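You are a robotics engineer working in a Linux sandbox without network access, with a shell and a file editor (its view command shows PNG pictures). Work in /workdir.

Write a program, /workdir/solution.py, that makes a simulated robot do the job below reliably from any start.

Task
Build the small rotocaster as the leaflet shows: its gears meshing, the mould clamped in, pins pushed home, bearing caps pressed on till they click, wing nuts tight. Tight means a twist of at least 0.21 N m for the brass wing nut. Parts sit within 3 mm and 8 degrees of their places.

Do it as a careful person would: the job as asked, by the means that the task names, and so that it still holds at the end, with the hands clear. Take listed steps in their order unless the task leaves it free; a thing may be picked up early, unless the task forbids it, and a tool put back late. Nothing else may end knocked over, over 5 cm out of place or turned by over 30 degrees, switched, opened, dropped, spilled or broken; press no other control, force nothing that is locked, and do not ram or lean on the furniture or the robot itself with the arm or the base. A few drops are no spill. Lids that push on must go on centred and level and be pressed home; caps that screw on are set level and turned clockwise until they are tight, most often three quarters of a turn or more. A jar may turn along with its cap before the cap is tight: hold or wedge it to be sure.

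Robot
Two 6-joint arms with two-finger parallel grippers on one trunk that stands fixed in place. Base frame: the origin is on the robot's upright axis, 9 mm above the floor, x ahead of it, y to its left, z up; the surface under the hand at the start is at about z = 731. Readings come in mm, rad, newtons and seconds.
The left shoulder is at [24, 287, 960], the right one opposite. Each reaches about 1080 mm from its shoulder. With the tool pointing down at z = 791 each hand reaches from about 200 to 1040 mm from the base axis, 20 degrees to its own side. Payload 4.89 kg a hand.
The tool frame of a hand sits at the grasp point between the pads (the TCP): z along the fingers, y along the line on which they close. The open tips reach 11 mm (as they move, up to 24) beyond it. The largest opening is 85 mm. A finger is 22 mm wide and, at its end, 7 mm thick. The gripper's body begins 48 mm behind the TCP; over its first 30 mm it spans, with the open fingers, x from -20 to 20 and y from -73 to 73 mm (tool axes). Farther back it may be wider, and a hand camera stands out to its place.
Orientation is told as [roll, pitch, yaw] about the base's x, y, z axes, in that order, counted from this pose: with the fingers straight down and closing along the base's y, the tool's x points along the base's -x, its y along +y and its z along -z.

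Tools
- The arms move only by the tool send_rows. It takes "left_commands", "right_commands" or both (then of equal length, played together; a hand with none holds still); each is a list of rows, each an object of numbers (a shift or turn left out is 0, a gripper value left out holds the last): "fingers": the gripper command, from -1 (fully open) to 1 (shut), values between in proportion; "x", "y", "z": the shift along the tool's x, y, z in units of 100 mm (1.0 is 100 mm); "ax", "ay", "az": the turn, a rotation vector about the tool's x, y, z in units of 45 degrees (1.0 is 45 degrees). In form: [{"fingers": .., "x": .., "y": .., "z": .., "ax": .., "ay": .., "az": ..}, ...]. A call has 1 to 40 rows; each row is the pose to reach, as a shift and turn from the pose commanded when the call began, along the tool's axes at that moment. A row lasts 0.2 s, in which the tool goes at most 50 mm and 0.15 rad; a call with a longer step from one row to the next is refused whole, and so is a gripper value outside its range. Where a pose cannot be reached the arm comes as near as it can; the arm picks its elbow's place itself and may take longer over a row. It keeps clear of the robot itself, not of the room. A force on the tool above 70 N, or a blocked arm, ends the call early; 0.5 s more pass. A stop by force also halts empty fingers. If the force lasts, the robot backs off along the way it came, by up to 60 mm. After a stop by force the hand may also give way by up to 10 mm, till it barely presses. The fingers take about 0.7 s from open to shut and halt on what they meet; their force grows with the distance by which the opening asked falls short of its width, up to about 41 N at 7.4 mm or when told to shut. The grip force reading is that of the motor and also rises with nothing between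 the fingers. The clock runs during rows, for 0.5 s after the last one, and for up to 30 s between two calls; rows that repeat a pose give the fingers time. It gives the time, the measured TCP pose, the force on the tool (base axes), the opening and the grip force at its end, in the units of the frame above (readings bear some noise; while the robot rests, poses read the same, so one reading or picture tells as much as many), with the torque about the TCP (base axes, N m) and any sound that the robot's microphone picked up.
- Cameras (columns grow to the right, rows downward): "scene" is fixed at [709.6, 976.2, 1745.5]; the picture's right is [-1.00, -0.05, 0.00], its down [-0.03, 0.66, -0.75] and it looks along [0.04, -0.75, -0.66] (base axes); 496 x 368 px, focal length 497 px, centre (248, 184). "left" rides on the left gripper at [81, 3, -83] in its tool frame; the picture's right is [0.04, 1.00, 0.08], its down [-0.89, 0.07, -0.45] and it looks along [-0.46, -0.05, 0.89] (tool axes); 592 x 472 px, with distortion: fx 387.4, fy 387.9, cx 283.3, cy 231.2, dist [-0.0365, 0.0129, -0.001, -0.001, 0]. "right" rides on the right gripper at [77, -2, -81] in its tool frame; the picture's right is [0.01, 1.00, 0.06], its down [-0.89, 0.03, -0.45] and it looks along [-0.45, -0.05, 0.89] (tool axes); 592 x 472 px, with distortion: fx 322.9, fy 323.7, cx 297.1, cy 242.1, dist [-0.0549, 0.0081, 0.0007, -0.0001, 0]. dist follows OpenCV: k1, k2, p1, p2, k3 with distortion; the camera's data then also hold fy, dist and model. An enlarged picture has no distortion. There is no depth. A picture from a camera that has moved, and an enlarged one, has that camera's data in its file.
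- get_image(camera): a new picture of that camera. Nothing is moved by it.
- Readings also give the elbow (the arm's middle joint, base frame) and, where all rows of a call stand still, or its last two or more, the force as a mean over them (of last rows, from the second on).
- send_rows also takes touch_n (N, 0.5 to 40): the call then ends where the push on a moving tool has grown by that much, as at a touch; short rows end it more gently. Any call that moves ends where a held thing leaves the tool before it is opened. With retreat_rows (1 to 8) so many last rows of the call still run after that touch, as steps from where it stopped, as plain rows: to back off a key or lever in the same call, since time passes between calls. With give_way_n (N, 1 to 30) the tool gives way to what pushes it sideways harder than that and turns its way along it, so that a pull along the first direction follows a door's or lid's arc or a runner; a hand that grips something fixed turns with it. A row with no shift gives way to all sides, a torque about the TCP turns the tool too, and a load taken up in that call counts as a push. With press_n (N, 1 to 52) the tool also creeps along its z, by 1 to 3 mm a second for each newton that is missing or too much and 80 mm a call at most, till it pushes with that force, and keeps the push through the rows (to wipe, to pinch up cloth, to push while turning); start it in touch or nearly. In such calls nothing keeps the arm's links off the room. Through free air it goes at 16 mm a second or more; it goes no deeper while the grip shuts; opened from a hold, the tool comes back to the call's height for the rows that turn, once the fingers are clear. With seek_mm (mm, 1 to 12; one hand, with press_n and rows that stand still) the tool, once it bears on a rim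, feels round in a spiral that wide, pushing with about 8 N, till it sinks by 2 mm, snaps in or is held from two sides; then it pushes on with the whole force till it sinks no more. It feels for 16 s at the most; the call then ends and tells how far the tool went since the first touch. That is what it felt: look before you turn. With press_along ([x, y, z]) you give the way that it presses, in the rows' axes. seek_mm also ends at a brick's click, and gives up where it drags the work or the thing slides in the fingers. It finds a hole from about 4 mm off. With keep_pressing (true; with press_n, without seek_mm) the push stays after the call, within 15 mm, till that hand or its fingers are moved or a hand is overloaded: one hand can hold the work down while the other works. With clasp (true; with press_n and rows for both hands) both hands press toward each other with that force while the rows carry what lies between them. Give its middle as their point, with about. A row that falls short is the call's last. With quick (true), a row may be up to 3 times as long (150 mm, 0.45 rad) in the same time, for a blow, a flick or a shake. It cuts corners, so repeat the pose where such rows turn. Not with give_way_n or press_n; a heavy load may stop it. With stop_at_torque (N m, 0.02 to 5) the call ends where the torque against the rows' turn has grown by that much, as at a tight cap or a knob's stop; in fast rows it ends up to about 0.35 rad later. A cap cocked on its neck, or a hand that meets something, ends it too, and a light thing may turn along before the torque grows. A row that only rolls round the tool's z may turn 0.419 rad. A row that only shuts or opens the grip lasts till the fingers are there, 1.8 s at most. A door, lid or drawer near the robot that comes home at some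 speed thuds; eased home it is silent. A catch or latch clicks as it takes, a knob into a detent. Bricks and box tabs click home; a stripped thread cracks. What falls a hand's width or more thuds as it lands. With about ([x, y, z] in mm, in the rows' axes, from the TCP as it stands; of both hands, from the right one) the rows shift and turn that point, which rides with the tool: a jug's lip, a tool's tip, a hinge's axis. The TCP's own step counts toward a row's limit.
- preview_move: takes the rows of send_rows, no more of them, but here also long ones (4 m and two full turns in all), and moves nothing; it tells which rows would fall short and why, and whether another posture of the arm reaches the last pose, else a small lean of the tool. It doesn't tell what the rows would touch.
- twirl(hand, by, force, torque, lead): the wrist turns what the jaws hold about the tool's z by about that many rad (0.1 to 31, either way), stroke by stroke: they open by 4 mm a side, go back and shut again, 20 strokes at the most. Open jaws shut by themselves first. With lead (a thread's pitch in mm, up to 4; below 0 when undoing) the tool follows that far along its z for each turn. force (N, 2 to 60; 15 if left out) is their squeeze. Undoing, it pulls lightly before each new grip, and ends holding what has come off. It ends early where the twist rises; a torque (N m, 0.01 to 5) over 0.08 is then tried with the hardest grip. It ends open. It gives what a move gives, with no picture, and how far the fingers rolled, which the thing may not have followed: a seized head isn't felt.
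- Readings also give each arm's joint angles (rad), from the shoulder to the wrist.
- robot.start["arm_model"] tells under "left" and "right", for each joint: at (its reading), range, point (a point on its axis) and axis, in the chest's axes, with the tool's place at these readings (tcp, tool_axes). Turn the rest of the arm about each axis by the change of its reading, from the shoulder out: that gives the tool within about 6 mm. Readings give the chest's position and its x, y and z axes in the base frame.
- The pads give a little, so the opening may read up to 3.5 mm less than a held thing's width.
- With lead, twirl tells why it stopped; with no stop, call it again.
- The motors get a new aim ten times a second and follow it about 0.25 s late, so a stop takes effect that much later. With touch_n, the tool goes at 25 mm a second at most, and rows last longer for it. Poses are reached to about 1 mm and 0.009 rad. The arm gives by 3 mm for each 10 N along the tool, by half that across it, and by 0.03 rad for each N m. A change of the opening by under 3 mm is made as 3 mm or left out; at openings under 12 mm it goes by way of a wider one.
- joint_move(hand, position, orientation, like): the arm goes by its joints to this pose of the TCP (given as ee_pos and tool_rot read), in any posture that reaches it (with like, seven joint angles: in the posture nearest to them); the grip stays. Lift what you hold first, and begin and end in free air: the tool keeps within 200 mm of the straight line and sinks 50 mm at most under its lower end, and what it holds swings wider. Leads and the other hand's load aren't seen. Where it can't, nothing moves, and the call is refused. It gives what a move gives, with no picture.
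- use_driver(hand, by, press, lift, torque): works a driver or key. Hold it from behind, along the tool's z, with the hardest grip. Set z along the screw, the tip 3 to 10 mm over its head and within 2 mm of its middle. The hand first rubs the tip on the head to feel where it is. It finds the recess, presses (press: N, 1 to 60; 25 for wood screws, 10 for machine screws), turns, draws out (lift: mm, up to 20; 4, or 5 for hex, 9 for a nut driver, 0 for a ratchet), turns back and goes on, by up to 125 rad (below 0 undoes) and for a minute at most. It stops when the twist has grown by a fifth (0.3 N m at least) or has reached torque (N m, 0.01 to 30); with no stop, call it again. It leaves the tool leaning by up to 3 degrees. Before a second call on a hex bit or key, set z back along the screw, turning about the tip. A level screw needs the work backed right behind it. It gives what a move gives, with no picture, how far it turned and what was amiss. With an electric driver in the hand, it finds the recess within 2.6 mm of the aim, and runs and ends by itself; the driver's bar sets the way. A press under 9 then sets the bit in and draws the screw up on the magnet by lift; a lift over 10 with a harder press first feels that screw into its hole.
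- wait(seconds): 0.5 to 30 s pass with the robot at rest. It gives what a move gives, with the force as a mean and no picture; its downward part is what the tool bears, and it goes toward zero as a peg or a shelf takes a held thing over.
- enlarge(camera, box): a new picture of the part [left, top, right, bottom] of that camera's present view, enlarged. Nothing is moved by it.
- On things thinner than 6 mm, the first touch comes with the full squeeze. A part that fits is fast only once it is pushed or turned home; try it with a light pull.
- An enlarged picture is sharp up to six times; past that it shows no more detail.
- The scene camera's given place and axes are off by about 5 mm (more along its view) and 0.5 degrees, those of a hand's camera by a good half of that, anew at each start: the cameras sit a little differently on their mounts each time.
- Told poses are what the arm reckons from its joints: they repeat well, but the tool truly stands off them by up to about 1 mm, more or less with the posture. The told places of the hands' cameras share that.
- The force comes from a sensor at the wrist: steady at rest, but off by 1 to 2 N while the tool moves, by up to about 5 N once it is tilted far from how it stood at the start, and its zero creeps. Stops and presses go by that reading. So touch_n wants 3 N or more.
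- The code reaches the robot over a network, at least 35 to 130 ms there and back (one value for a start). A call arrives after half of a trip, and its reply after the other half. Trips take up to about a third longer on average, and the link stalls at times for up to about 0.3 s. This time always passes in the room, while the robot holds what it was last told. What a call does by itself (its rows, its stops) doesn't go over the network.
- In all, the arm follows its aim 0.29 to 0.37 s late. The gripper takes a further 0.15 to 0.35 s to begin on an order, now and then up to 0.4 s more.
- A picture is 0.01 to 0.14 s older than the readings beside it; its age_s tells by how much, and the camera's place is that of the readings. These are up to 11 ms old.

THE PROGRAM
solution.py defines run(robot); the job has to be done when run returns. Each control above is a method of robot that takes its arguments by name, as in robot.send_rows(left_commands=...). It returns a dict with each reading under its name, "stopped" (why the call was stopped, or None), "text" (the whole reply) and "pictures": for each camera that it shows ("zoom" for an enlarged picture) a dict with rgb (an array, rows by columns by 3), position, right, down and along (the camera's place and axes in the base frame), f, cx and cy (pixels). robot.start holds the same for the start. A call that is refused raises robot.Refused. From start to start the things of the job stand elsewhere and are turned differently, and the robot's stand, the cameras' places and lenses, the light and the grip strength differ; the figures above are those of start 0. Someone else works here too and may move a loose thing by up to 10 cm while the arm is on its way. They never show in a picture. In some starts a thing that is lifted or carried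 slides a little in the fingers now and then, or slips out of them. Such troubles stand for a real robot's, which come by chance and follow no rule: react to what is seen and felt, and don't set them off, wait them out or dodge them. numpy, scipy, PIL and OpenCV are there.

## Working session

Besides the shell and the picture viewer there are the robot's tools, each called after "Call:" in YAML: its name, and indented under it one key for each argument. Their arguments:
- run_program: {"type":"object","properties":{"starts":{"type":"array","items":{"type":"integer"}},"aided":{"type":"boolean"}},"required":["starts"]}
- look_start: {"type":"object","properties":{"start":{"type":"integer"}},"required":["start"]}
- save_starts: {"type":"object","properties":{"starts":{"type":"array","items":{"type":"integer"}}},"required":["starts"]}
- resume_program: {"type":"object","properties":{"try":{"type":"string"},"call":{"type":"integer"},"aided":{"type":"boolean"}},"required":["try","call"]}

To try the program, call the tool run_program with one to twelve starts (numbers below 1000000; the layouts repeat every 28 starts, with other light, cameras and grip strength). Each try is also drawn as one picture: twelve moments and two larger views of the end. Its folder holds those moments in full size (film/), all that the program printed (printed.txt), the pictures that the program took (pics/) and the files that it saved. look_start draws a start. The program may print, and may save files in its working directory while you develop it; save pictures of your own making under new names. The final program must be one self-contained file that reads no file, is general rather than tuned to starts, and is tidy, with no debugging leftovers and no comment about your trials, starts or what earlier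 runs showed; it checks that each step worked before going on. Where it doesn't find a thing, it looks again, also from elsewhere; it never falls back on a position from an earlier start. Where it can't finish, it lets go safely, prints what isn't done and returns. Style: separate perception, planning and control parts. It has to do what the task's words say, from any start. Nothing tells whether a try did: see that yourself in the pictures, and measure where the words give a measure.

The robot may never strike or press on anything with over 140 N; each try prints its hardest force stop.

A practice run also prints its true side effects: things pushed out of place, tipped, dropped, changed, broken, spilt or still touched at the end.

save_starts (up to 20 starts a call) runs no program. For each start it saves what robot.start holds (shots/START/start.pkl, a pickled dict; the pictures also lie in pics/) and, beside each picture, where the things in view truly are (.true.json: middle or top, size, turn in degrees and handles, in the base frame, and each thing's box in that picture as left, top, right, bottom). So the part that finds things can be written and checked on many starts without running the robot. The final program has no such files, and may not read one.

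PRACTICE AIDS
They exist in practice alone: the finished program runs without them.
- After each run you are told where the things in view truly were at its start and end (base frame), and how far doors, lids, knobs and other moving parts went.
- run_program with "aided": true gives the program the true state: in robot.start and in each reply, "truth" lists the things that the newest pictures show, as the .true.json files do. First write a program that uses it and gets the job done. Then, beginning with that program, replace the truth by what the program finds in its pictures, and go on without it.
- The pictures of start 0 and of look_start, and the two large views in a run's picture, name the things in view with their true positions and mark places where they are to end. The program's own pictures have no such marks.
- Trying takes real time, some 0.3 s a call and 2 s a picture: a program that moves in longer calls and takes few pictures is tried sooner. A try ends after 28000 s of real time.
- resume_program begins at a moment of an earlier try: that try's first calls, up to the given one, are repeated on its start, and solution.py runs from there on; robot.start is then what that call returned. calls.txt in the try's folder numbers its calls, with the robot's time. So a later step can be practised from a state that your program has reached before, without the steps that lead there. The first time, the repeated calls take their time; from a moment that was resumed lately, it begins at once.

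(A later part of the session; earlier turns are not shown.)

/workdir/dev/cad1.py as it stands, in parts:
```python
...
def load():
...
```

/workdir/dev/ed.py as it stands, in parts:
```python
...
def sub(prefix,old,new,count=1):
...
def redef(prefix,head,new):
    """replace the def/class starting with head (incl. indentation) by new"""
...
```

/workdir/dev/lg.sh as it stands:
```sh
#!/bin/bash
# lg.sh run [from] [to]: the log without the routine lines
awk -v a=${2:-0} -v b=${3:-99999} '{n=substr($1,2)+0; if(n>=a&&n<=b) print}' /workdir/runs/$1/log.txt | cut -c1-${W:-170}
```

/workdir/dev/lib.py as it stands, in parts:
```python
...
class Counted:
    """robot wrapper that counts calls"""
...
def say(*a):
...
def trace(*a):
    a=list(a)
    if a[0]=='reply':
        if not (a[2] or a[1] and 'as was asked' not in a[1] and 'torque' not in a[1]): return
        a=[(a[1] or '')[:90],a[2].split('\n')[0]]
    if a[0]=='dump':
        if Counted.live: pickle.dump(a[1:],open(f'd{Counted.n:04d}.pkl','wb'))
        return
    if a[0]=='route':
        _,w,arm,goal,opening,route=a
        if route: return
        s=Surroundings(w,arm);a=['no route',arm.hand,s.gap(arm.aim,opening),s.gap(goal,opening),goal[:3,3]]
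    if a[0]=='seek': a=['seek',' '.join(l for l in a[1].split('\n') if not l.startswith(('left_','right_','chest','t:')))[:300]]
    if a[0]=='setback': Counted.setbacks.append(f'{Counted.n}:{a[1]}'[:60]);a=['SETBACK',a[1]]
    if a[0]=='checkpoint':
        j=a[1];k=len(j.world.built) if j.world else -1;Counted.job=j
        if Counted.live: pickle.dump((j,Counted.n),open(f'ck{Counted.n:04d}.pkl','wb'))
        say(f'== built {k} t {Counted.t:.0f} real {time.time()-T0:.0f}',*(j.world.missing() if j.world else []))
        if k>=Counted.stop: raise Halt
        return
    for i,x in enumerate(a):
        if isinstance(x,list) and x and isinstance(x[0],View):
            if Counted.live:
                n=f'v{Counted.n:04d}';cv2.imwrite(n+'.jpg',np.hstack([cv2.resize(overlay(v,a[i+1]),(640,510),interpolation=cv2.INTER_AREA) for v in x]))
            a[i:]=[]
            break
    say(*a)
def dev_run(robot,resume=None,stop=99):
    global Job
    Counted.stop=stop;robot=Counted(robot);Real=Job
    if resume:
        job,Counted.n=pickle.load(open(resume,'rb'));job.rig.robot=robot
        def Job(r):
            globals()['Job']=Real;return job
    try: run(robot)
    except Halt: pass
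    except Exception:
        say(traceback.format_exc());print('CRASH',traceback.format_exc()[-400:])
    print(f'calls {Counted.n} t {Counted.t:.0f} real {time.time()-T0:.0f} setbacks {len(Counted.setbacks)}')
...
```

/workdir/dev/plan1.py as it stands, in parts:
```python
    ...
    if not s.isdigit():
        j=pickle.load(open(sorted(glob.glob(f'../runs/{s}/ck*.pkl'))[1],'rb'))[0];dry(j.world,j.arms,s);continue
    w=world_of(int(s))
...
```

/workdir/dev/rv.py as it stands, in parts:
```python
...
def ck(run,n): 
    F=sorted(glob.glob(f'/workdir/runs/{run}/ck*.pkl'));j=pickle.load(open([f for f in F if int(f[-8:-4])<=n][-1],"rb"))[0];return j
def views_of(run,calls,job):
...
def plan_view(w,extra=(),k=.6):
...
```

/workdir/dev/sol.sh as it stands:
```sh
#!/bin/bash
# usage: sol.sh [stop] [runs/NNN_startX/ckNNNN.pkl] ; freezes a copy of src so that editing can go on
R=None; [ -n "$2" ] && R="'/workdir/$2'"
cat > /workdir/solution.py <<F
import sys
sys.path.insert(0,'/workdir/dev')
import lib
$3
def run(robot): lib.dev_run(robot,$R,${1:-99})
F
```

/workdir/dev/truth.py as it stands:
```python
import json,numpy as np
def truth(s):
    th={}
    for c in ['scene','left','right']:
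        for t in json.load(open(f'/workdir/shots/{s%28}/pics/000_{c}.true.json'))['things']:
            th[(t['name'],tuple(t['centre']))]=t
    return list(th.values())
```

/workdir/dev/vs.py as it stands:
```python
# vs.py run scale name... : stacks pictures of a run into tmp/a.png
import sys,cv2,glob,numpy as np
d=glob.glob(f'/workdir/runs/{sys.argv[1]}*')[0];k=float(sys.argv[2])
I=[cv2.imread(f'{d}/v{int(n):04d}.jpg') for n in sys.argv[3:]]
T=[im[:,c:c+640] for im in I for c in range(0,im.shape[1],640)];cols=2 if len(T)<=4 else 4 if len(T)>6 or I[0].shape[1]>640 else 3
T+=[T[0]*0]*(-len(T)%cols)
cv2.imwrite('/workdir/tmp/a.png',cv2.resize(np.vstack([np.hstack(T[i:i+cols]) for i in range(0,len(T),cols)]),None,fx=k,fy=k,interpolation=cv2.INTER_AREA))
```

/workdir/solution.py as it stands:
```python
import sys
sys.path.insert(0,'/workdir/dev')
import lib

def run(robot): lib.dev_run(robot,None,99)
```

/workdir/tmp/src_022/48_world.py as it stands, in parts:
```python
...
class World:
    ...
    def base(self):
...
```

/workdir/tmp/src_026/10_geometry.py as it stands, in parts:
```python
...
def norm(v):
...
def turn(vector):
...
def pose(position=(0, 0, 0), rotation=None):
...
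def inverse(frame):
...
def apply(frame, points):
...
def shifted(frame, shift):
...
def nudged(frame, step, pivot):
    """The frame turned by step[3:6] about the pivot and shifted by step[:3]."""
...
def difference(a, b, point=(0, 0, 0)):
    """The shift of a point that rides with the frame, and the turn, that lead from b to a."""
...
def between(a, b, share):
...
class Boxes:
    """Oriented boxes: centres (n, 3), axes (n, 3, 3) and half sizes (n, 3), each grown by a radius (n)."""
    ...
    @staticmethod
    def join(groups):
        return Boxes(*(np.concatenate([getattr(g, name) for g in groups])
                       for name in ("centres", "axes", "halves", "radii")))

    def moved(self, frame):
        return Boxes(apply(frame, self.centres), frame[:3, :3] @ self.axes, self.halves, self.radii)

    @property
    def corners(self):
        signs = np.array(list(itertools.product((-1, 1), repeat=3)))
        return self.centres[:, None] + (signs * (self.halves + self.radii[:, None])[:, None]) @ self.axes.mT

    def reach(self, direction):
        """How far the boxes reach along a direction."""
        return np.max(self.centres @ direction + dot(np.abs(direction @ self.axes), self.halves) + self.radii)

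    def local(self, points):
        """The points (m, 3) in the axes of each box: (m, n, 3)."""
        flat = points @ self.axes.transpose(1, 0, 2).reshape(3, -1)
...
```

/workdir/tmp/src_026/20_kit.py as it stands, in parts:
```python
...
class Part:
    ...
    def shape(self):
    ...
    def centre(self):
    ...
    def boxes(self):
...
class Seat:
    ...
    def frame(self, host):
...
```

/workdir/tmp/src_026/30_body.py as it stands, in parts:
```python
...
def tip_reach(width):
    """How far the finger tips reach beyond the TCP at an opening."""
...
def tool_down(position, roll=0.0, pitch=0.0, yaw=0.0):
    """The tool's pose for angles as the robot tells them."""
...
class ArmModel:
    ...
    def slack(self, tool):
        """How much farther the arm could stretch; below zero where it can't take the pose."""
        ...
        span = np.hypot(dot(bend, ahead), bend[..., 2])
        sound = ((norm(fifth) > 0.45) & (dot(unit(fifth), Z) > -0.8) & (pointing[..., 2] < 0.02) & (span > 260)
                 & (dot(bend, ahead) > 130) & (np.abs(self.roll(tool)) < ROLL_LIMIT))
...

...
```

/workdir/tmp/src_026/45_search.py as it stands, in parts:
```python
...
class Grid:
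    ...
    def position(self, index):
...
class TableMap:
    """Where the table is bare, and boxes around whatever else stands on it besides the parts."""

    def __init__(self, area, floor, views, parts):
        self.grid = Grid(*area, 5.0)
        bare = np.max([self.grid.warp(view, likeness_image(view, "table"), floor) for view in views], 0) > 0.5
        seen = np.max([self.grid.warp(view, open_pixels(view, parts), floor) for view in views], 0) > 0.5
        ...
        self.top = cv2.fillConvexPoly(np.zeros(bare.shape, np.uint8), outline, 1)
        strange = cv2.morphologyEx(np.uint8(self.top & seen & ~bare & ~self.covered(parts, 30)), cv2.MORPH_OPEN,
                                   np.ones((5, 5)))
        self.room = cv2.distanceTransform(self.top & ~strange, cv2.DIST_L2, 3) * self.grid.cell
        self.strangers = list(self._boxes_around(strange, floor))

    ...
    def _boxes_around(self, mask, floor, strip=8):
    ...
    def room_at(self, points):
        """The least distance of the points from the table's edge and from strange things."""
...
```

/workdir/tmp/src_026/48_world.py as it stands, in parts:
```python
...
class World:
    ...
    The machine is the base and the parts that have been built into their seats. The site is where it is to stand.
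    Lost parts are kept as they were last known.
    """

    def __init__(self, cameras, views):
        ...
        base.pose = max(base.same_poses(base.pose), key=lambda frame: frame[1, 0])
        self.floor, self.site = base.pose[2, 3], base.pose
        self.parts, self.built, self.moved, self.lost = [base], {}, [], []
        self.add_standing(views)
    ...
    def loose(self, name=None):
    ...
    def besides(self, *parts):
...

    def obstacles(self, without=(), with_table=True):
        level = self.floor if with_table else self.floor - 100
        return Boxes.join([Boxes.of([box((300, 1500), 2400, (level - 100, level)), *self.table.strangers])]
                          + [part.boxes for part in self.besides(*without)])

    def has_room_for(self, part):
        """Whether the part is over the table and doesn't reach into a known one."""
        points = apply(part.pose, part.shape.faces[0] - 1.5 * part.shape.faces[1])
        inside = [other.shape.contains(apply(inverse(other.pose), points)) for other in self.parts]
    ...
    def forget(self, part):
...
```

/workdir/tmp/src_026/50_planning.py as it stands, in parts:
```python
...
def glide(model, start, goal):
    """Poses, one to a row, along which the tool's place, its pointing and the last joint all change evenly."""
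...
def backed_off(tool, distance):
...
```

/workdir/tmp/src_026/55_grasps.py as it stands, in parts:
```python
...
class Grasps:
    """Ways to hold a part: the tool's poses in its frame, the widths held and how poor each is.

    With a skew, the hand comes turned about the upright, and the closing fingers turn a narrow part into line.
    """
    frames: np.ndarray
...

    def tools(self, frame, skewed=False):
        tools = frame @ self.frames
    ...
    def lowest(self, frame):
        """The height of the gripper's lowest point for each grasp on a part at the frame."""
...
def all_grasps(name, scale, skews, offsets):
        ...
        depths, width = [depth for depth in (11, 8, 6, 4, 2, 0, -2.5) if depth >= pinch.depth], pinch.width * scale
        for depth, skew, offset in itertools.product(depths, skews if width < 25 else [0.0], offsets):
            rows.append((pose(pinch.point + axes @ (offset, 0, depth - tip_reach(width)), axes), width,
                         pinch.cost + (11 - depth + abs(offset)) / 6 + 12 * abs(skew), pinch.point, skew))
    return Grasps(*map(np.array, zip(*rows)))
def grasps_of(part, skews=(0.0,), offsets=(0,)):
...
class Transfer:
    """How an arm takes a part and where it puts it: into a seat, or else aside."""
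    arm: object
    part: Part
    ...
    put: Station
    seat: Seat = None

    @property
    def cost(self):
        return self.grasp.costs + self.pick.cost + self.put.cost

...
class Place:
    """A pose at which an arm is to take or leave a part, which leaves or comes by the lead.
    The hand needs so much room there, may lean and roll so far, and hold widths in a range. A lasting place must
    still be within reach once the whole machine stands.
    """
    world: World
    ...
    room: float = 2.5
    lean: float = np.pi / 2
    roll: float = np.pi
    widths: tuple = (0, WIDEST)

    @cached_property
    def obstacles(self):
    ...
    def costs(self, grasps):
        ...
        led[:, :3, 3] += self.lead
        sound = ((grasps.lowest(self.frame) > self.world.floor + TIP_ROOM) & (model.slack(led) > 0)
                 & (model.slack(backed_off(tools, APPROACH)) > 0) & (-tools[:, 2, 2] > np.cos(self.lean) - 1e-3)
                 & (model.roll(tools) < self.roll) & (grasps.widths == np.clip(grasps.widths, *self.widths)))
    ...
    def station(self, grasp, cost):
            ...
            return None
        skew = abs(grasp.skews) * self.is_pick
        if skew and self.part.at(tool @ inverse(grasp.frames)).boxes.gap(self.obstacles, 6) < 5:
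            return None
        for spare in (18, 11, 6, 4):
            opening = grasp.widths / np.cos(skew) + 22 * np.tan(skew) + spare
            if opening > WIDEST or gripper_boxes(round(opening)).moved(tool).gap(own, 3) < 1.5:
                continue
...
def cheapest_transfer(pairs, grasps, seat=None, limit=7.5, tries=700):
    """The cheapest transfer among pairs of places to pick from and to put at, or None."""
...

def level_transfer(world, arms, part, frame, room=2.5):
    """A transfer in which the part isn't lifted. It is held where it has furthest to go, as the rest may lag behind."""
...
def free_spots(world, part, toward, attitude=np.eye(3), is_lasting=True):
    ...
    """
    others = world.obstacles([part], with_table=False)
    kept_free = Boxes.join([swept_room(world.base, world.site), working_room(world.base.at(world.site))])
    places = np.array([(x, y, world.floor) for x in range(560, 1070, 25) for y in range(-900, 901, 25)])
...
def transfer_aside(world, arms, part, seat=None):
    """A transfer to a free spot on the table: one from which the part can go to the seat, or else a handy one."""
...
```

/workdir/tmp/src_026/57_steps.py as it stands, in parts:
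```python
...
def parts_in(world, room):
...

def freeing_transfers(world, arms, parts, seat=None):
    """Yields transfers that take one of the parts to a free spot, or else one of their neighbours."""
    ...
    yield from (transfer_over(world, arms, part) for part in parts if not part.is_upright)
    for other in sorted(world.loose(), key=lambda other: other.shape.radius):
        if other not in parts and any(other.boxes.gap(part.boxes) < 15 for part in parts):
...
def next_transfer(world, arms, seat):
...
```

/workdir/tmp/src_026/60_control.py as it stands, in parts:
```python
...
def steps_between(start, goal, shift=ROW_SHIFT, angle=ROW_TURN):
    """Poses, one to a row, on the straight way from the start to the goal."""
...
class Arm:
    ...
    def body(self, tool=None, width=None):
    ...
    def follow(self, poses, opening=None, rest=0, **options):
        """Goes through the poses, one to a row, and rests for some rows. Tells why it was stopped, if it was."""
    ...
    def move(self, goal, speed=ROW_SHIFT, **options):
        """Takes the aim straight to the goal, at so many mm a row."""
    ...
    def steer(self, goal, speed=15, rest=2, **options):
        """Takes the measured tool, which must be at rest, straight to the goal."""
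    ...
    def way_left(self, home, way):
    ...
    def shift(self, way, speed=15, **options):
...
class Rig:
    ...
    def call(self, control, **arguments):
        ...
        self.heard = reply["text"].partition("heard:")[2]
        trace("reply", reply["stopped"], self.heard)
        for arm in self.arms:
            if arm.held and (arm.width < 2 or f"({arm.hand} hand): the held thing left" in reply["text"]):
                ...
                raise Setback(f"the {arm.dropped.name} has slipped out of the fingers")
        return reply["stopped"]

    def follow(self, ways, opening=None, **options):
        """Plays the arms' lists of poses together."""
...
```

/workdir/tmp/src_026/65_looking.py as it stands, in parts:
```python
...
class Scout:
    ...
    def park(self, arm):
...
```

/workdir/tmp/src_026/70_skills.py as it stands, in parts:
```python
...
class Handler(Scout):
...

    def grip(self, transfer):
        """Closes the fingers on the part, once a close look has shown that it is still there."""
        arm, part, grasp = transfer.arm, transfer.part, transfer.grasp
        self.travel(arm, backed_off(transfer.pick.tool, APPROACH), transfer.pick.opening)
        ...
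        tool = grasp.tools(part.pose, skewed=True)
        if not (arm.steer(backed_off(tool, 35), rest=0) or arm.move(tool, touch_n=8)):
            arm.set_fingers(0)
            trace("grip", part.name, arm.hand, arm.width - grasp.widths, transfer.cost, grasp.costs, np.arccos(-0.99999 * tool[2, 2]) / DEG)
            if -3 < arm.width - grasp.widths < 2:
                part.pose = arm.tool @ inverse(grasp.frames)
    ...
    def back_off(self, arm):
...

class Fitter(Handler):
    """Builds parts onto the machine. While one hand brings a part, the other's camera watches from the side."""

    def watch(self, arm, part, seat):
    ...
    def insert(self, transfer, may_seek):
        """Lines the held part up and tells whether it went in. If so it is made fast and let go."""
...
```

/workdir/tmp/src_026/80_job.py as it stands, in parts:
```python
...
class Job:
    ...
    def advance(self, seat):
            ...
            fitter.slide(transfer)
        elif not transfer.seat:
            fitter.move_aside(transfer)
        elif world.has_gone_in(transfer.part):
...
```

View /workdir/tmp/a.png

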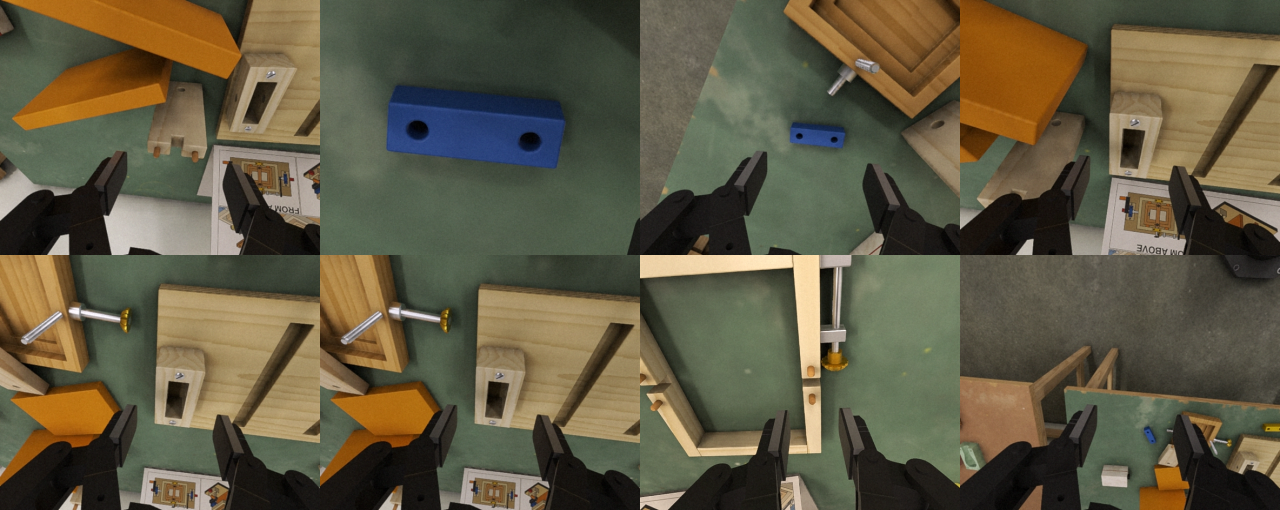

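```bash
cd /workdir/dev && export OMP_NUM_THREADS=1 OPENBLAS_NUM_THREADS=1 && python3 - <<'E'
from ed import *
# table edge
sub('45','''    """Where the table is bare, and boxes around whatever else stands on it besides the parts."""
''','''    """Where the table is bare, and boxes around whatever else stands on it besides the parts.

    The edge is a pose on its front edge, with x pointing inward.
    """
''')
sub('45','''        strange = cv2.morphologyEx(np.uint8(self.top''','''        columns = np.percentile(np.nonzero(self.top)[1], (25, 75)).astype(int)
        ends = self.grid.position(np.c_[self.top.argmax(0)[columns] - 0.5, columns])
        self.edge = pose(np.r_[ends.mean(0), floor], turn(-np.arctan2(*(ends[1] - ends[0])) * Z))
        strange = cv2.morphologyEx(np.uint8(self.top''')
redef('48','    def obstacles','''
    def obstacles(self, without=(), with_table=True):
        """Boxes round all things. The room before the table is kept out of too, unless a fallen part juts into it."""
        edge = shifted(self.table.edge, -100 * Z * (not with_table))
        juts = any(apply(inverse(edge), part.corners)[:, 0].min() < -15 and not part.is_upright for part in self.parts)
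        table = Boxes.of([box((0 if juts else -450, 900), 2400, (-100, 0))]).moved(edge)
        return Boxes.join([table, *self.table.strangers, *(part.boxes for part in self.besides(*without))])
''')
sub('45','self.strangers = list(self._boxes_around(strange, floor))','self.strangers = [Boxes.of([solid]) for solid in self._boxes_around(strange, floor)]')
sub('30','(pointing[..., 2] < 0.02)','(pointing[..., 2] < 0.04)')
# grasps
sub('55','''    With a skew, the hand comes turned about the upright, and the closing fingers turn a narrow part into line.
''','''    With a skew, the hand comes turned about the upright. The closing fingers turn a narrow part into line, and hold a
    wide one between their edges.
''')
sub('55','skews if width < 25 else [0.0]','skews')
sub('55','+ 12 * abs(skew), pinch.point','+ (9 + width / 6) * abs(skew),\n                         pinch.point')
sub('55','''    def tools(self, frame, skewed=False):''','''    @property
    def skewed_widths(self):
        return self.widths / np.cos(self.skews) + 22 * np.abs(np.tan(self.skews))

    def tools(self, frame, skewed=False):''')
sub('55','''        skew = abs(grasp.skews) * self.is_pick
        if skew and''','''        is_skewed = self.is_pick and grasp.skews != 0
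        if is_skewed and''')
sub('55','''            opening = grasp.widths / np.cos(skew) + 22 * np.tan(skew) + spare
''','''            opening = spare + (grasp.skewed_widths if is_skewed else grasp.widths)
''')
sub('55','''        for spare in (18, 11, 6, 4):
''','''        if any(self.arm.body(frame @ grasp.frames, grasp.widths).gap(self.obstacles, 12) < 10 for frame in self.passes):
            return None
        for spare in (18, 11, 6, 4):
''')
sub('70','if -3 < arm.width - grasp.widths < 2:','if grasp.widths - 3 < arm.width < grasp.skewed_widths + 2:')
sub('55','''    still be within reach once the whole machine stands.
''','''    still be within reach once the whole machine stands. A part that is drawn there passes other poses first.
''')
sub('55','''    lean: float = np.pi / 2
''','''    lean: float = 1.61
''')
sub('55','''    widths: tuple = (0, WIDEST)
''','''    widths: tuple = (0, WIDEST)
    passes: tuple = ()
''')
sub('55','''        sound = ((grasps.lowest(self.frame) > self.world.floor + TIP_ROOM) & (model.slack(led) > 0)
''','''        tips = inverse(self.world.table.edge) @ backed_off(tools, -tip_reach(10))
        off_table = (tips[:, 0, 3] < -10) & (tips[:, 0, 2] > 0.9)
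        sound = ((off_table | (grasps.lowest(self.frame) > self.world.floor + TIP_ROOM)) & (model.slack(led) > 0)
''')
sub('55','''into a seat, or else aside."""
    arm: object''','''into a seat, or else aside. It may be pressed on, not gripped."""
    arm: object''')
sub('55','''    seat: Seat = None

    @property
    def cost''','''    seat: Seat = None
    is_pressed: bool = False

    @property
    def cost''')
redef('55','def level_transfer','''
def poses_on_the_way(start, goal):
    shares = np.linspace(0, 1, int(norm(difference(goal, start) * np.repeat([1, 100], 3)) / 25) + 1)
    return [between(start, goal, share) for share in shares[1:]]


def level_transfer(world, arms, part, frame, grasps=None, room=2.5):
    """A transfer in which the part isn't lifted. It is held where it has furthest to go, as the rest may lag behind."""
    pairs = [(Place(world, arm, part, part.pose, Z, room=room),
              Place(world, arm, part, frame, Z, room=room, passes=poses_on_the_way(part.pose, frame))) for arm in arms]
    grasps = grasps or grasps_of(part)
    ways = norm(apply(frame, grasps.points) - apply(part.pose, grasps.points))
    return cheapest_transfer(pairs, replace(grasps, costs=grasps.costs + (ways.max() - ways) / 40))


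def pressed_transfer(world, arms, part, frame, width=50.0):
    """A transfer in which the finger tips press on the middle of a flat part and draw it along."""
    top, rows = np.r_[part.centre[:2], part.boxes.reach(Z) + 3], []
    for pitch, yaw in itertools.product((0, 0.4, -0.4, 0.8, -0.8), range(0, 360, 20)):
        tool = backed_off(tool_down(top + 11 * abs(np.sin(pitch)) * Z, 0, pitch, yaw * DEG), tip_reach(width))
        rows.append((inverse(part.pose) @ tool, width, 0.0, part.shape.centre, 0.0))
    transfer = level_transfer(world, arms, part, frame, Grasps(*map(np.array, zip(*rows))))
    return transfer and replace(transfer, is_pressed=True)
''')
sub('55','''    others = world.obstacles([part], with_table=False)
    kept_free''','''    others = Boxes.join([world.obstacles([part], with_table=False), *world.lane])
    kept_free''')
sub('48','''self.parts, self.built, self.moved, self.lost = [base], {}, [], []''','''self.parts, self.built, self.moved, self.lost, self.lane = [base], {}, [], [], []''')
sub('48','''    Lost parts are kept as they were last known.
''','''    Lost parts are kept as they were last known. The lane is room that is being cleared.
''')
sub('57','''def freeing_transfers(''','''def lanes_to_edge(world, board):
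    """Yields ways to draw a board that lies flat till it juts over the table's edge: (cost, first stop, boxes swept)."""
    edge = world.table.edge
    x, y, z = apply(inverse(edge), board.centre)
    angle = np.arctan((board.pose[:3, 2] @ edge[:3, 1]) / (board.pose[:3, 2] @ edge[:3, 0]))
    square = nudged(board.pose, np.r_[0, 0, 0, -angle * Z], board.centre)
    fixed = world.obstacles(world.loose(), with_table=False)
    for aside, is_bent in itertools.product(range(-480, 481, 40), (False, True)):
        goal = shifted(square, edge[:3, :3] @ (18 - x, aside, 0))
        stop = shifted(square, aside * edge[:3, 1]) if is_bent and abs(aside) > 50 else goal
        lane = [board.at(frame).boxes for frame in [*poses_on_the_way(board.pose, stop), *poses_on_the_way(stop, goal), goal]]
        lane = [replace(boxes, radii=boxes.radii + min(4 * count, 12)) for count, boxes in enumerate(lane)]
        if (Boxes.join(lane).gap(fixed, 1) > -2 - max(0, z - 15) and abs(goal[1, 3]) < 520
                and world.table.room_at(apply(edge, np.array([[120, y + aside, 0]]))) > 100):
            blockers = [part for part in parts_in(world, Boxes.join(lane)) if part is not board]
            yield len(lane) / 8 + sum(1 + (part.shape.radius / 70) ** 2 for part in blockers), stop, lane, blockers


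def transfers_to_edge(world, arms, board):
    """Yields transfers that get a board that lies flat on toward the table's edge, where its faces can be gripped."""
    for _, stop, lane, blockers in sorted(lanes_to_edge(world, board), key=lambda entry: entry[0])[:8]:
        world.lane = lane
        transfer = (next(filter(None, (transfer_aside(world, arms, part) for part in blockers)), None) if blockers
                    else pressed_transfer(world, arms, board, stop))
        world.lane = []
        yield transfer


def freeing_transfers(''')
sub('57','''    for other in sorted(world.loose(), key''','''    for board in (part for part in parts if part.name == "rest" and abs(part.pose[2, 0]) > 0.9):
        yield from transfers_to_edge(world, arms, board)
    for other in sorted(world.loose(), key''')
# skills
sub('70','''    def grip(self, transfer):
        """Closes the fingers on the part, once a close look has shown that it is still there."""
''','''    def reach_for(self, transfer):
        """Takes the hand to the part, once a close look has shown that it is still there. Tells if it touched early."""
''')
sub('70','''        if not (arm.steer(backed_off(tool, 35), rest=0) or arm.move(tool, touch_n=8)):
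''','''        return bool(arm.steer(backed_off(tool, 35), rest=0) or arm.move(tool, touch_n=8))

    def grip(self, transfer):
        arm, part, grasp = transfer.arm, transfer.part, transfer.grasp
        if not self.reach_for(transfer):
''')
sub('70','np.arccos(-0.99999 * tool[2, 2])','np.arccos(-0.99999 * arm.tool[2, 2])')
sub('70','''

class Fitter(Handler):''','''
    def wipe(self, transfer):
        """Draws a flat part over the table under the finger tips. It has to be looked for afterwards."""
        arm, part = transfer.arm, transfer.part
        self.park(arm.other)
        if self.reach_for(transfer) or arm.shift(-30 * Z, 2, touch_n=4):
            goal = shifted(transfer.put.tool, arm.way_left(transfer.put.tool, -Z) * Z)
            arm.move(goal, 8, press_n=8, press_along=(-Z @ arm.aim[:3, :3]).tolist())
            trace("wiped", difference(arm.tool, goal), arm.force)
            arm.aim, part.pose = arm.tool, transfer.put.frame
        self.back_off(arm)
        self.world.forget(part)


class Fitter(Handler):''')
sub('80','''        elif not transfer.seat:
''','''        elif transfer.is_pressed:
            fitter.wipe(transfer)
        elif not transfer.seat:
''')
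E
cat >> lib.py <<'E'
def upgrade(j):
    w=j.world
    if w and not hasattr(w,'lane'):
        t=w.table;w.lane=[];t.strangers=[Boxes.of([s]) for s in t.strangers];c=np.percentile(np.nonzero(t.top)[1],(25,75)).astype(int);e=t.grid.position(np.c_[t.top.argmax(0)[c]-.5,c]);t.edge=pose(np.r_[e.mean(0),w.floor],turn(-np.arctan2(*(e[1]-e[0]))*Z))
    if not hasattr(j,'centrings'): j.centrings=0
    return j
E
sed -i "s/job,Counted.n=pickle.load(open(resume,'rb'));/job,Counted.n=pickle.load(open(resume,'rb'));upgrade(job);/" lib.py; sed -i 's/\[0\];return j$/[0];return upgrade(j)/' rv.py; sed -i "s/\[1\],'rb'))\[0\];dry/[1],'rb'))[0];upgrade(j);dry/" plan1.py
cat > t1.py <<'E'
from rv import *
j=ck('026_start72',313);w=j.world;print(w.table.edge[:3,3],w.table.edge[:3,0]);I=[]
for k in range(7):
    t0=time.time();t=next_transfer(w,j.arms,SEATS[5])
    if not t: print('none');break
    print(t.part.name,t.arm.hand,t.is_pressed,bool(t.seat),t.cost,t.put.frame[:3,3],t.pick.tool[:3,2],round(time.time()-t0));I.append(t.part.boxes);t.part.pose=t.put.frame
    if t.seat: break
cv2.imwrite('../tmp/a.png',plan_view(w,I,.45))
E
python3 t1.py & python3 plan1.py 026_start75 026_start72; wait
```

```text
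[605.   -95.   747.03] [1.   0.02 0.  ]
inner frame right False False 1.684614036926689 [ 774.52 -581.05  747.03] [ 0.  0. -1.] 1
rest right True False 0.0010852586122832852 [ 579.24 -393.11  755.45] [ 0. -0. -1.] 0
rest right True False 0.0025649320995101616 [ 579.24 -393.11  755.45] [ 0. -0. -1.] 0
rest right True False 0.0025649320995101616 [ 579.24 -393.11  755.45] [ 0. -0. -1.] 0
rest right True False 0.0025649320995101616 [ 579.24 -393.11  755.45] [ 0. -0. -1.] 0
rest right True False 0.0025649320995101616 [ 579.24 -393.11  755.45] [ 0. -0. -1.] 0
rest right True False 0.0025649320995101616 [ 579.24 -393.11  755.45] [ 0. -0. -1.] 0
026_start75 46/43/47 [740. 100.] 85 [inne][clam][pin][long][shor][wing][base][cran l5.9/10s]rrl[pin]rrr[moul r9.1/40s]lllrllrrlrl 28 s
026_start72 18/23/33 [ 780. -100.] 90 [upri][clam][pin][long][long][base]rrlrrrllrrrrrr[wing]rll 19 s
```

View /workdir/tmp/a.png

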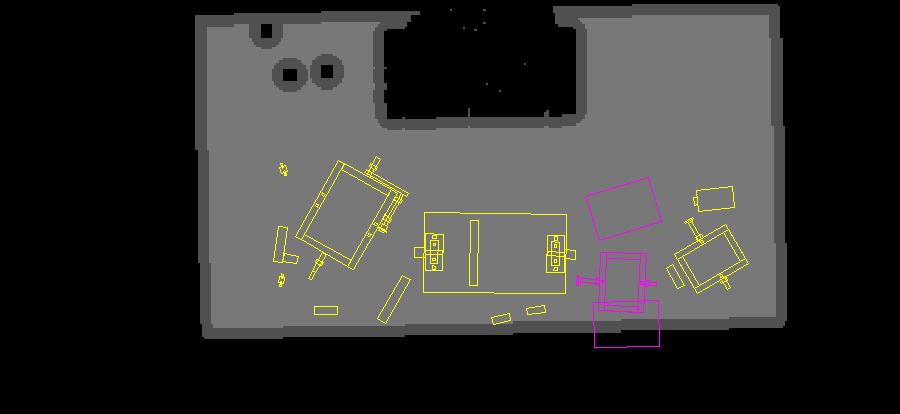

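```bash
cd /workdir/dev && export OMP_NUM_THREADS=1 OPENBLAS_NUM_THREADS=1 && python3 - <<'E'
from ed import *
redef('57','def lanes_to_edge','''
def lanes_to_edge(world, board):
    """Yields ways to draw a flat board till its top juts over the table's edge: (cost, first stop, room, blockers)."""
    edge, fixed = world.table.edge, world.obstacles(world.loose(), with_table=False)
    (x, y, z), foot = apply(inverse(edge), board.centre), -board.pose[:3, 2] @ edge[:3, :3]
    spin = -np.arctan2(foot[1], foot[0]) * Z
    for aside, bend in itertools.product(range(-480, 481, 40), (0, 0.4, 1)):
        goal = nudged(board.pose, np.r_[edge[:3, :3] @ (18 - x, aside, 0), spin], board.centre)
        stop = nudged(board.pose, np.r_[aside * edge[:3, 1], bend * spin], board.centre) if bend * aside else goal
        frames = [*poses_on_the_way(board.pose, stop), *poses_on_the_way(stop, goal), goal]
        lane = [replace(board.shape.boxes, radii=board.shape.boxes.radii + min(4 * count, 12)).moved(frame)
                for count, frame in enumerate(frames)]
        if (Boxes.join(lane).gap(fixed, 1) > (-2 if z < 20 else -14) and abs(goal[1, 3]) < 560
                and world.table.room_at(apply(edge, np.array([[120, y + aside, 0]]))) > 100):
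            blockers = [part for part in parts_in(world, Boxes.join(lane)) if part is not board]
            yield len(lane) / 8 + sum(1 + (part.shape.radius / 70) ** 2 for part in blockers), stop, lane, blockers
''')
sub('55','part, frame, width=50.0','part, frame, width=62.0')
E
python3 t1.py; cd ..; dev/sol.sh 7 runs/026_start72/ck0313.pkl
```

```text
[605.   -95.   747.03] [1.   0.02 0.  ]
inner frame right False False 1.6376670261628823 [ 774.52 -593.95  747.03] [ 0.  0. -1.] 1
rest right True False 0.23400221275556057 [ 682.32 -470.75  755.45] [ 0. -0. -1.] 0
rest right False True 5.395397961696783 [ 787.16 -146.65  755.43] [ 0.95 -0.32 -0.  ] 0
```

Call:
resume_program:
  try: "026_start72"
  call: 313

```text
start 72: the program ran to its end; ended at 1739 s after 227 calls; force stops 0; side effects: none; picture: runs/027_start72/film.png
truly, at the start (base frame, mm): caster base middle [960.0, -136.0, 773.0], turned 94.0 degrees; caster upright middle [816.0, -429.0, 806.0], turned 166.0 degrees; locking pin middle [695.0, -18.0, 756.0], turned -98.0 degrees; loading rest middle [955.0, -433.0, 798.0], turned 20.0 degrees; caster upright middle [785.0, -179.0, 806.0], turned 3.0 degrees; locking pin middle [655.0, -11.0, 756.0], turned -95.0 degrees; loading rest middle [888.0, -391.0, 798.0], turned -15.0 degrees; outer frame middle [857.0, 207.0, 763.0], turned -11.0 degrees; inner frame middle [723.0, -371.0, 781.0], turned -2.0 degrees; trial mould middle [907.0, -587.0, 769.0], turned 96.0 degrees; clamp bar middle [713.0, -179.0, 753.0], turned 28.0 degrees; caster crank middle [804.0, 360.0, 758.0], turned 68.0 degrees; long bearing cap middle [771.0, 11.0, 755.0], turned 94.0 degrees; long bearing cap middle [747.0, -84.0, 755.0], turned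 -135.0 degrees; short bearing cap middle [641.0, -114.0, 755.0], turned 104.0 degrees; short bearing cap middle [661.0, -191.0, 755.0], turned -82.0 degrees
truly, at the end (base frame, mm): caster base middle [788.0, -100.0, 773.0], turned 89.0 degrees; caster upright middle [786.0, -234.0, 825.0], turned -91.0 degrees; locking pin middle [789.0, 48.0, 784.0], turned 172.0 degrees; loading rest middle [789.0, -53.0, 807.0], turned 89.0 degrees; caster upright middle [790.0, 35.0, 825.0], turned 89.0 degrees; locking pin middle [785.0, -248.0, 784.0], turned 6.0 degrees; loading rest middle [631.0, -471.0, 756.0], turned -179.0 degrees; outer frame middle [860.0, 225.0, 763.0], turned 150.0 degrees; inner frame middle [785.0, -600.0, 781.0], turned -120.0 degrees; trial mould middle [907.0, -587.0, 769.0], turned 96.0 degrees; clamp bar middle [685.0, 125.0, 753.0], turned 60.0 degrees; caster crank middle [804.0, 360.0, 758.0], turned 68.0 degrees; long bearing cap middle [660.0, 275.0, 755.0], turned 180.0 degrees; long bearing cap middle [736.0, -502.0, 755.0], turned 122.0 degrees; short bearing cap middle [641.0, -114.0, 755.0], turned 104.0 degrees; short bearing cap middle [661.0, -191.0, 755.0], turned -82.0 degrees
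Stopped: the rest isn't where it was.
Not done: fit the rest, fit the outer frame, fit the long cap, fit the long cap, fit the inner frame, fit the short cap, fit the short cap, fit the mould, fit the clamp bar, fit the wing nut, fit the wing nut, tighten a wing nut, tighten a wing nut, fit the crank, check the machine.
calls 540 t 1739 real 2132 setbacks 11
```

```bash
cd /workdir && W=150 dev/lg.sh 027_start72 | grep -v -E "review|machine|==|measure" | head -70
```

```text
[317] confirm inner frame 0.78
[317] SETBACK the inner frame has shifted
[321] confirm inner frame 0.77
[324] grip inner frame right -0.13 1.63 1.5 0.48
[325] drawn [-0.1   0.18  2.7 ] False
[331] confirm inner frame 0.82
[336] confirm rest 0.95
[341] wiped [ 1.2   0.52  0.    0.01 -0.01 -0.  ] [2.3 1.9 9. ]
[350] spot rest 0.87 1.44 [ 630.78 -470.61  755.21]
[356] stray rest 0.87 1.48 [ 630.99 -470.76    8.27] [-1.  0.  0.] True
[356] no route right 18.0 18.0 [ 524.34 -470.77  755.41]
[359] confirm rest 0.77
[362] grip rest right -16.75 5.15 0.0 87.33
[364] SETBACK the fingers didn't close properly on the rest
[372] spot rest 0.78 1.48 [ 630.46 -470.57  754.69]
[378] stray rest 0.84 1.48 [ 630.38 -470.35    8.59] [1. 0. 0.] True
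[378] no route right 18.0 18.0 [ 524.76 -458.59  755.32]
[381] confirm rest 0.0
[381] SETBACK the rest isn't where it was
[383] no route right -151.63 18.0 [ 511.24 -482.97 1060.28]
[383] no route right -151.63 18.0 [ 527.55 -451.44 1066.36]
[383] no route right -151.63 18.0 [ 554.51 -427.69 1072.2 ]
[383] no route right -151.63 18.0 [ 507.04 -518.19 1054.57]
[383] no route right -151.63 18.0 [ 580.78 -432.41 1078.47]
[383] no route right -151.63 18.0 [ 589.01 -414.92 1076.98]
[383] no route right -151.63 18.0 [ 470.   -560.   1077.03]
[389] spot rest 0.83 0.52 [ 631.55 -470.04  755.19]
[390] no route right -151.63 18.0 [ 548.11 -495.65  935.62]
[390] no route right -151.63 18.0 [ 557.83 -475.55  941.7 ]
[390] no route right -151.63 18.0 [ 546.21 -517.88  929.9 ]
[390] no route right -151.63 18.0 [ 574.68 -460.29  947.54]
[390] no route right -151.63 18.0 [ 596.78 -452.03  952.32]
[390] no route right -151.63 18.0 [ 551.73 -539.45  925.03]
[390] stray rest 0.83 0.52 [ 631.54 -470.11    8.12] [ 1. -0.  0.] True
[394] confirm rest 0.0
[394] SETBACK the rest isn't where it was
[396] no route right -152.39 18.0 [ 464.51 -302.48  971.19]
[396] no route right -152.39 18.0 [ 514.67 -261.75  968.32]
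[396] no route right -152.39 18.0 [ 488.01 -294.17  982.59]
[396] no route right -152.39 18.0 [ 552.39 -353.05 1050.  ]
[396] no route right -152.39 18.0 [ 579.12 -331.35 1046.18]
[396] no route right -152.39 18.0 [ 610.68 -319.95 1044.31]
[396] no route right -152.39 18.0 [ 470.   -560.   1077.03]
[402] spot rest 0.13 0.42 [ 925.04 -128.44  837.41]
[402] no route right -152.39 18.0 [ 470.   -560.   1077.03]
[408] spot rest 0.21 0.5 [1131.98 -158.13  785.26]
[409] no route right -152.39 18.0 [ 479.27 -159.65  968.83]
[409] no route right -152.39 18.0 [ 513.26 -101.22  968.5 ]
[409] no route right -152.39 18.0 [532.98 -82.37 971.19]
[409] no route right -152.39 18.0 [ 495.91 -139.32  976.65]
[409] no route right -152.39 18.0 [ 595.44 -141.92 1045.02]
[409] no route right -152.39 18.0 [ 621.7  -120.03 1044.24]
[409] no route right -152.39 18.0 [ 470.   -560.   1077.03]
[415] spot rest 0.12 0.33 [424.41 433.86 952.77]
[416] no route right -152.39 18.0 [ 729.27 -159.65  968.83]
[416] no route right -152.39 18.0 [ 763.26 -101.22  968.5 ]
[416] no route right -152.39 18.0 [ 745.91 -139.32  976.65]
[416] no route right -152.39 18.0 [782.98 -82.37 971.19]
[416] no route right -152.39 18.0 [ 827.1  -162.29 1044.67]
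[416] no route right -152.39 18.0 [833.13 -41.64 968.32]
[416] no route right -152.39 18.0 [ 470.   -560.   1077.03]
[422] spot rest 0.09 0.06 [944.59  35.9  939.2 ]
[423] no route right -152.39 18.0 [ 532.98 -332.37  971.19]
[423] no route right -152.39 18.0 [ 583.13 -291.64  968.32]
[423] no route right -152.39 18.0 [ 556.47 -324.06  982.59]
[423] no route right -152.39 18.0 [ 608.86 -284.13  974.06]
[423] no route right -152.39 18.0 [ 620.85 -382.94 1050.  ]
[423] no route right -152.39 18.0 [ 647.59 -361.24 1046.18]
[423] no route right -152.39 18.0 [ 470.   -560.   1077.03]
[429] spot rest 0.33 0.17 [443.47 540.96 991.8 ]
```

```bash
cd /workdir/dev && export OMP_NUM_THREADS=1 OPENBLAS_NUM_THREADS=1 && ls ../runs/027_start72/pics | head -5; sed -n '355,366p' ../runs/027_start72/calls.txt; cat pc.py | head -20; cat > t1.py <<'E'
from rv import *
for n in (341,342,364):
    j=ck('027_start72',n);a=j.arms[1];print(n,a.tool[:3,3],a.tool[:3,2],a.tool[:3,1],a.width)
E
python3 t1.py; python3 vs.py 027_start72 0.6 359 381
```

```text
353_zoom.json
353_zoom.png
354_zoom.json
354_zoom.png
355_zoom.json
355 676.1 s send_rows
356 676.2 s enlarge
357 690.7 s send_rows
358 694.2 s send_rows
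359 694.3 s enlarge
360 695.2 s send_rows
361 697.3 s send_rows
362 699.0 s send_rows
363 700.7 s send_rows
364 701.9 s send_rows
365 702.0 s enlarge
366 702.1 s enlarge
# pc.py run scale cols call... : the pictures of these calls, into tmp/a.png
import sys,cv2,glob,numpy as np
def pics(run):
    d=glob.glob(f'/workdir/runs/{run}')[0];C=[int(l.split()[0]) for l in open(d+'/calls.txt') if 'enlarge' in l];F=sorted(glob.glob(d+'/pics/*_zoom.png'),key=lambda f:int(f.split('/')[-1].split('_')[0]))
    return dict(zip(C[::-1],F[::-1]))
if __name__=='__main__':
    P=pics(sys.argv[1]);k=float(sys.argv[2]);cols=int(sys.argv[3]);T=[cv2.resize(cv2.imread(P[min(P,key=lambda c:abs(c-int(n)))]),(int(640*k),int(510*k)),interpolation=cv2.INTER_AREA) for n in sys.argv[4:]]
    T+=[T[0]*0]*(-len(T)%cols);cv2.imwrite('/workdir/tmp/a.png',np.vstack([np.hstack(T[i:i+cols]) for i in range(0,len(T),cols)]))
341 [ 745.29 -644.21  839.1 ] [ 0. -0. -1.] [0.5  0.87 0.  ] 31.4
342 [ 631.9 -471.7  828. ] [-0.  0. -1.] [-0.9   0.43  0.  ] 79.5
364 [ 600.9 -484.1  945.8] [ 1.   -0.01 -0.05] [0.05 0.11 0.99] 34.6
```

View /workdir/tmp/a.png

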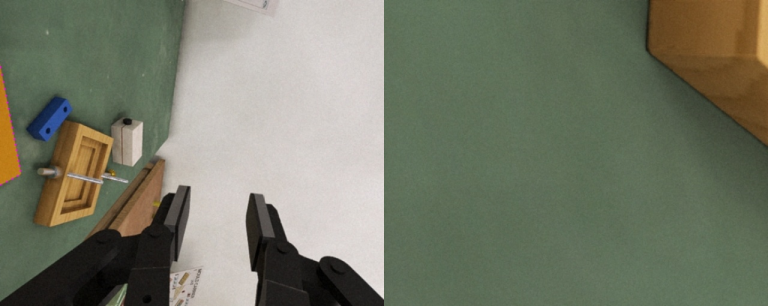

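```bash
cd /workdir && cat > solution.py <<'E'
import sys
sys.path.insert(0,'/workdir/dev')
from lib import *
def run(robot):
    robot=Counted(robot);rig=Rig(robot);a=rig.arms[1]
    def txt(): return ' '.join(l for l in robot.text.split('\n') if not l.startswith(('left_','right_w','right_g','chest','t:')))[:900]
    for y,ang in ((-470,0),(-470,25),(-470,-25),(-200,0),(-200,25),(-200,-25),(0,0),(0,25),(150,25)):
        p=np.array([np.cos(ang*DEG),np.sin(ang*DEG),0]);g=a.model.tool(np.array([520,y,880.]),p,1.57);R=glide(a.model,a.aim,g);R=R+steps_between(g,shifted(g,-125*Z))
        o=robot.preview_move(right_commands=a.rows(R[-40:]));print(y,ang,len(R),o['text'][:260])
    print([k for k in o])
    g=a.model.tool(np.array([524,-470,860.]),X,1.57)
    print(a.follow(glide(a.model,a.aim,g),rest=2),txt())
E
```

```text
(no output)
```

Call:
run_program:
  starts: [72]
  aided: true

```text
start 72: the program ran to its end; ended at 5 s after 10 calls; force stops 0; side effects: none; picture: runs/028_start72/film.png
truly, at the start (base frame, mm): caster base middle [960.0, -136.0, 773.0], turned 94.0 degrees; caster upright middle [816.0, -429.0, 806.0], turned 166.0 degrees; locking pin middle [695.0, -18.0, 756.0], turned -98.0 degrees; loading rest middle [955.0, -433.0, 798.0], turned 20.0 degrees; caster upright middle [785.0, -179.0, 806.0], turned 3.0 degrees; locking pin middle [655.0, -11.0, 756.0], turned -95.0 degrees; loading rest middle [888.0, -391.0, 798.0], turned -15.0 degrees; outer frame middle [857.0, 207.0, 763.0], turned -11.0 degrees; inner frame middle [723.0, -371.0, 781.0], turned -2.0 degrees; trial mould middle [907.0, -587.0, 769.0], turned 96.0 degrees; clamp bar middle [713.0, -179.0, 753.0], turned 28.0 degrees; caster crank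 middle [804.0, 360.0, 758.0], turned 68.0 degrees; long bearing cap middle [771.0, 11.0, 755.0], turned 94.0 degrees; long bearing cap middle [747.0, -84.0, 755.0], turned -135.0 degrees; short bearing cap middle [641.0, -114.0, 755.0], turned 104.0 degrees; short bearing cap middle [661.0, -191.0, 755.0], turned -82.0 degrees
truly, at the end (base frame, mm): caster base middle [960.0, -136.0, 773.0], turned 94.0 degrees; caster upright middle [816.0, -429.0, 806.0], turned 166.0 degrees; locking pin middle [695.0, -18.0, 756.0], turned -98.0 degrees; loading rest middle [955.0, -433.0, 798.0], turned 20.0 degrees; caster upright middle [785.0, -179.0, 806.0], turned 3.0 degrees; locking pin middle [655.0, -11.0, 756.0], turned -95.0 degrees; loading rest middle [888.0, -391.0, 798.0], turned -15.0 degrees; outer frame middle [857.0, 207.0, 763.0], turned -11.0 degrees; inner frame middle [723.0, -371.0, 781.0], turned -2.0 degrees; trial mould middle [907.0, -587.0, 769.0], turned 96.0 degrees; clamp bar middle [713.0, -179.0, 753.0], turned 28.0 degrees; caster crank middle [804.0, 360.0, 758.0], turned 68.0 degrees; long bearing cap middle [771.0, 11.0, 755.0], turned 94.0 degrees; long bearing cap middle [747.0, -84.0, 755.0], turned -135.0 degrees; short bearing cap middle [641.0, -114.0, 755.0], turned 104.0 degrees; short bearing cap middle [661.0, -191.0, 755.0], turned -82.0 degrees
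-470 0 25 right hand would fall short: row 18, 19, 20, 21, 22, 23, 24, 25 (row 18: joint 4 at its end (1 is at the shoulder); short by 13.0 mm and 0.07 rad; another posture of the arm reaches the last pose)
-470 25 79 right hand would fall short: row 28, 29, 30, 31, 32, 33, 34, 35, 36, 37, 38, 39, 40 (row 28: the arm would meet the robot's body; short by 3.0 mm and 0.017 rad; another posture of the arm reaches the last pose)
-470 -25 27 right hand would fall short: row 20, 21, 22, 23, 24, 25, 26, 27 (row 20: joint 4 at its end (1 is at the shoulder); short by 4.0 mm and 0.035 rad; another posture of the arm reaches the last pose)
-200 0 23 right hand would fall short: row 19, 20, 21, 22, 23 (row 19: joint 4 at its end (1 is at the shoulder); short by 12.0 mm and 0.122 rad; another posture of the arm reaches the last pose)
-200 25 21 right hand would fall short: row 16, 17, 18, 19, 20, 21 (row 16: joint 4 at its end (1 is at the shoulder); short by 11.0 mm and 0.087 rad; another posture of the arm reaches the last pose)
-200 -25 30 right hand would fall short: row 30 (row 30: joint 4 at its end (1 is at the shoulder); short by 22.0 mm and 0.017 rad; another posture of the arm reaches the last pose)
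0 0 24 every row is in reach
0 25 20 right hand would fall short: row 19, 20 (row 19: joint 4 at its end (1 is at the shoulder); short by 21.0 mm and 0.0 rad; another posture of the arm reaches the last pose)
150 25 20 every row is in reach
['stopped', 'text', 'every row is in reach', 'truth', 'pictures']
None right_ee_pos: [523.5, -413.1, 913.8] right_tool_rot: [1.267, -0.138, -1.527] right_joint angles: [-0.585, 0.812, 0.0, 2.731, 4.76, 1.016, 1.232] right_elbow: [321.0, -584.1, 1251.9] right hand out of reach, approached as far as the arm can: row 18 (row 18: joint 4 at its end (1 is at the shoulder); short by 17.0 mm and 0.087 rad) right joints allow a turn about the tool's z of: [1.745, -4.189]
```

```bash
cd /workdir/dev && python3 - <<'E'
from ed import *
sub('60','''        trace("reply", reply["stopped"], self.heard)
''','''        trace("reply", reply["stopped"], self.heard, reply["text"])
''')
sub('60','''        return reply["stopped"]
''','''        return reply["stopped"] or ("out of reach" if "out of reach" in reply["text"] else None)
''')
sub('lib.py','''    if a[0]=='reply':
''','''    if a[0]=='reply':
        if 'out of reach' in a[3]: say('SHORT',' '.join(l for l in a[3].split('\\n') if 'reach' in l or 'joint angles' in l or 'ee_pos' in l or 'tool_rot' in l))
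''')
redef('48','    def obstacles','''
    def obstacles(self, without=(), with_table=True):
        """Boxes round all things. The room before the table is kept out of too, till it is needed."""
        table = Boxes.of([box((0 if self.works_at_edge else -450, 900), 2400, (-100, 0))])
        table = table.moved(shifted(self.table.edge, -100 * Z * (not with_table)))
        return Boxes.join([table, *self.table.strangers, *(part.boxes for part in self.besides(*without))])
''')
sub('48','''        self.floor, self.site = base.pose[2, 3], base.pose
''','''        self.floor, self.site, self.works_at_edge = base.pose[2, 3], base.pose, False
''')
sub('55','off_table = (tips','off_table = self.world.works_at_edge & (tips')
sub('70','''        self.park(arm.other)
        if self.reach_for''','''        self.world.works_at_edge = True
        self.park(arm.other)
        if self.reach_for''')
sub('lib.py',"    if not hasattr(j,'centrings')","    if w and not hasattr(w,'works_at_edge'): w.works_at_edge=False\n    if not hasattr(j,'centrings')")
E
cd ..; dev/sol.sh 6 runs/026_start72/ck0313.pkl "lib.MOST_SETBACKS_IN_A_ROW=2"; python3 -c "
import pickle;s=pickle.load(open('shots/0/start.pkl','rb'));print(s['arm_model']['right'])"
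```

```text
{'at': [-0.3283, 0.11921, 0.0, 1.78216, 1.90119, 1.5708, -0.3283], 'range': [[-2.96706, 2.96706], [-1.65806, 1.95477], [0.0, 0.0], [0.03491, 2.86234], [-1.15192, 4.76475], [-2.96706, 2.96706], [-3.05433, 3.05433]], 'point': [[60.0, -420.0, 0.0], [104.5, -289.4, 0.0], [104.5, -289.4, 0.0], [110.1, -429.7, 422.0], [461.0, -549.2, 294.7], [502.0, -429.0, 294.7], [596.6, -461.3, 194.7]], 'axis': [[0.0, 0.0, 1.0], [0.3225, 0.9466, 0.0], [0.0, 0.0, 0.0], [0.3225, 0.9466, 0.0], [-0.3225, -0.9466, 0.0], [-0.9466, 0.3225, 0.0001], [-0.0001, 0.0, -1.0]], 'slides': [False, False, False, False, False, False, False], 'tcp': [596.6, -461.3, 52.7], 'tool_axes': [[-1.0, 0.0001, 0.0001], [0.0001, 1.0, 0.0], [-0.0001, 0.0, -1.0]]}
```

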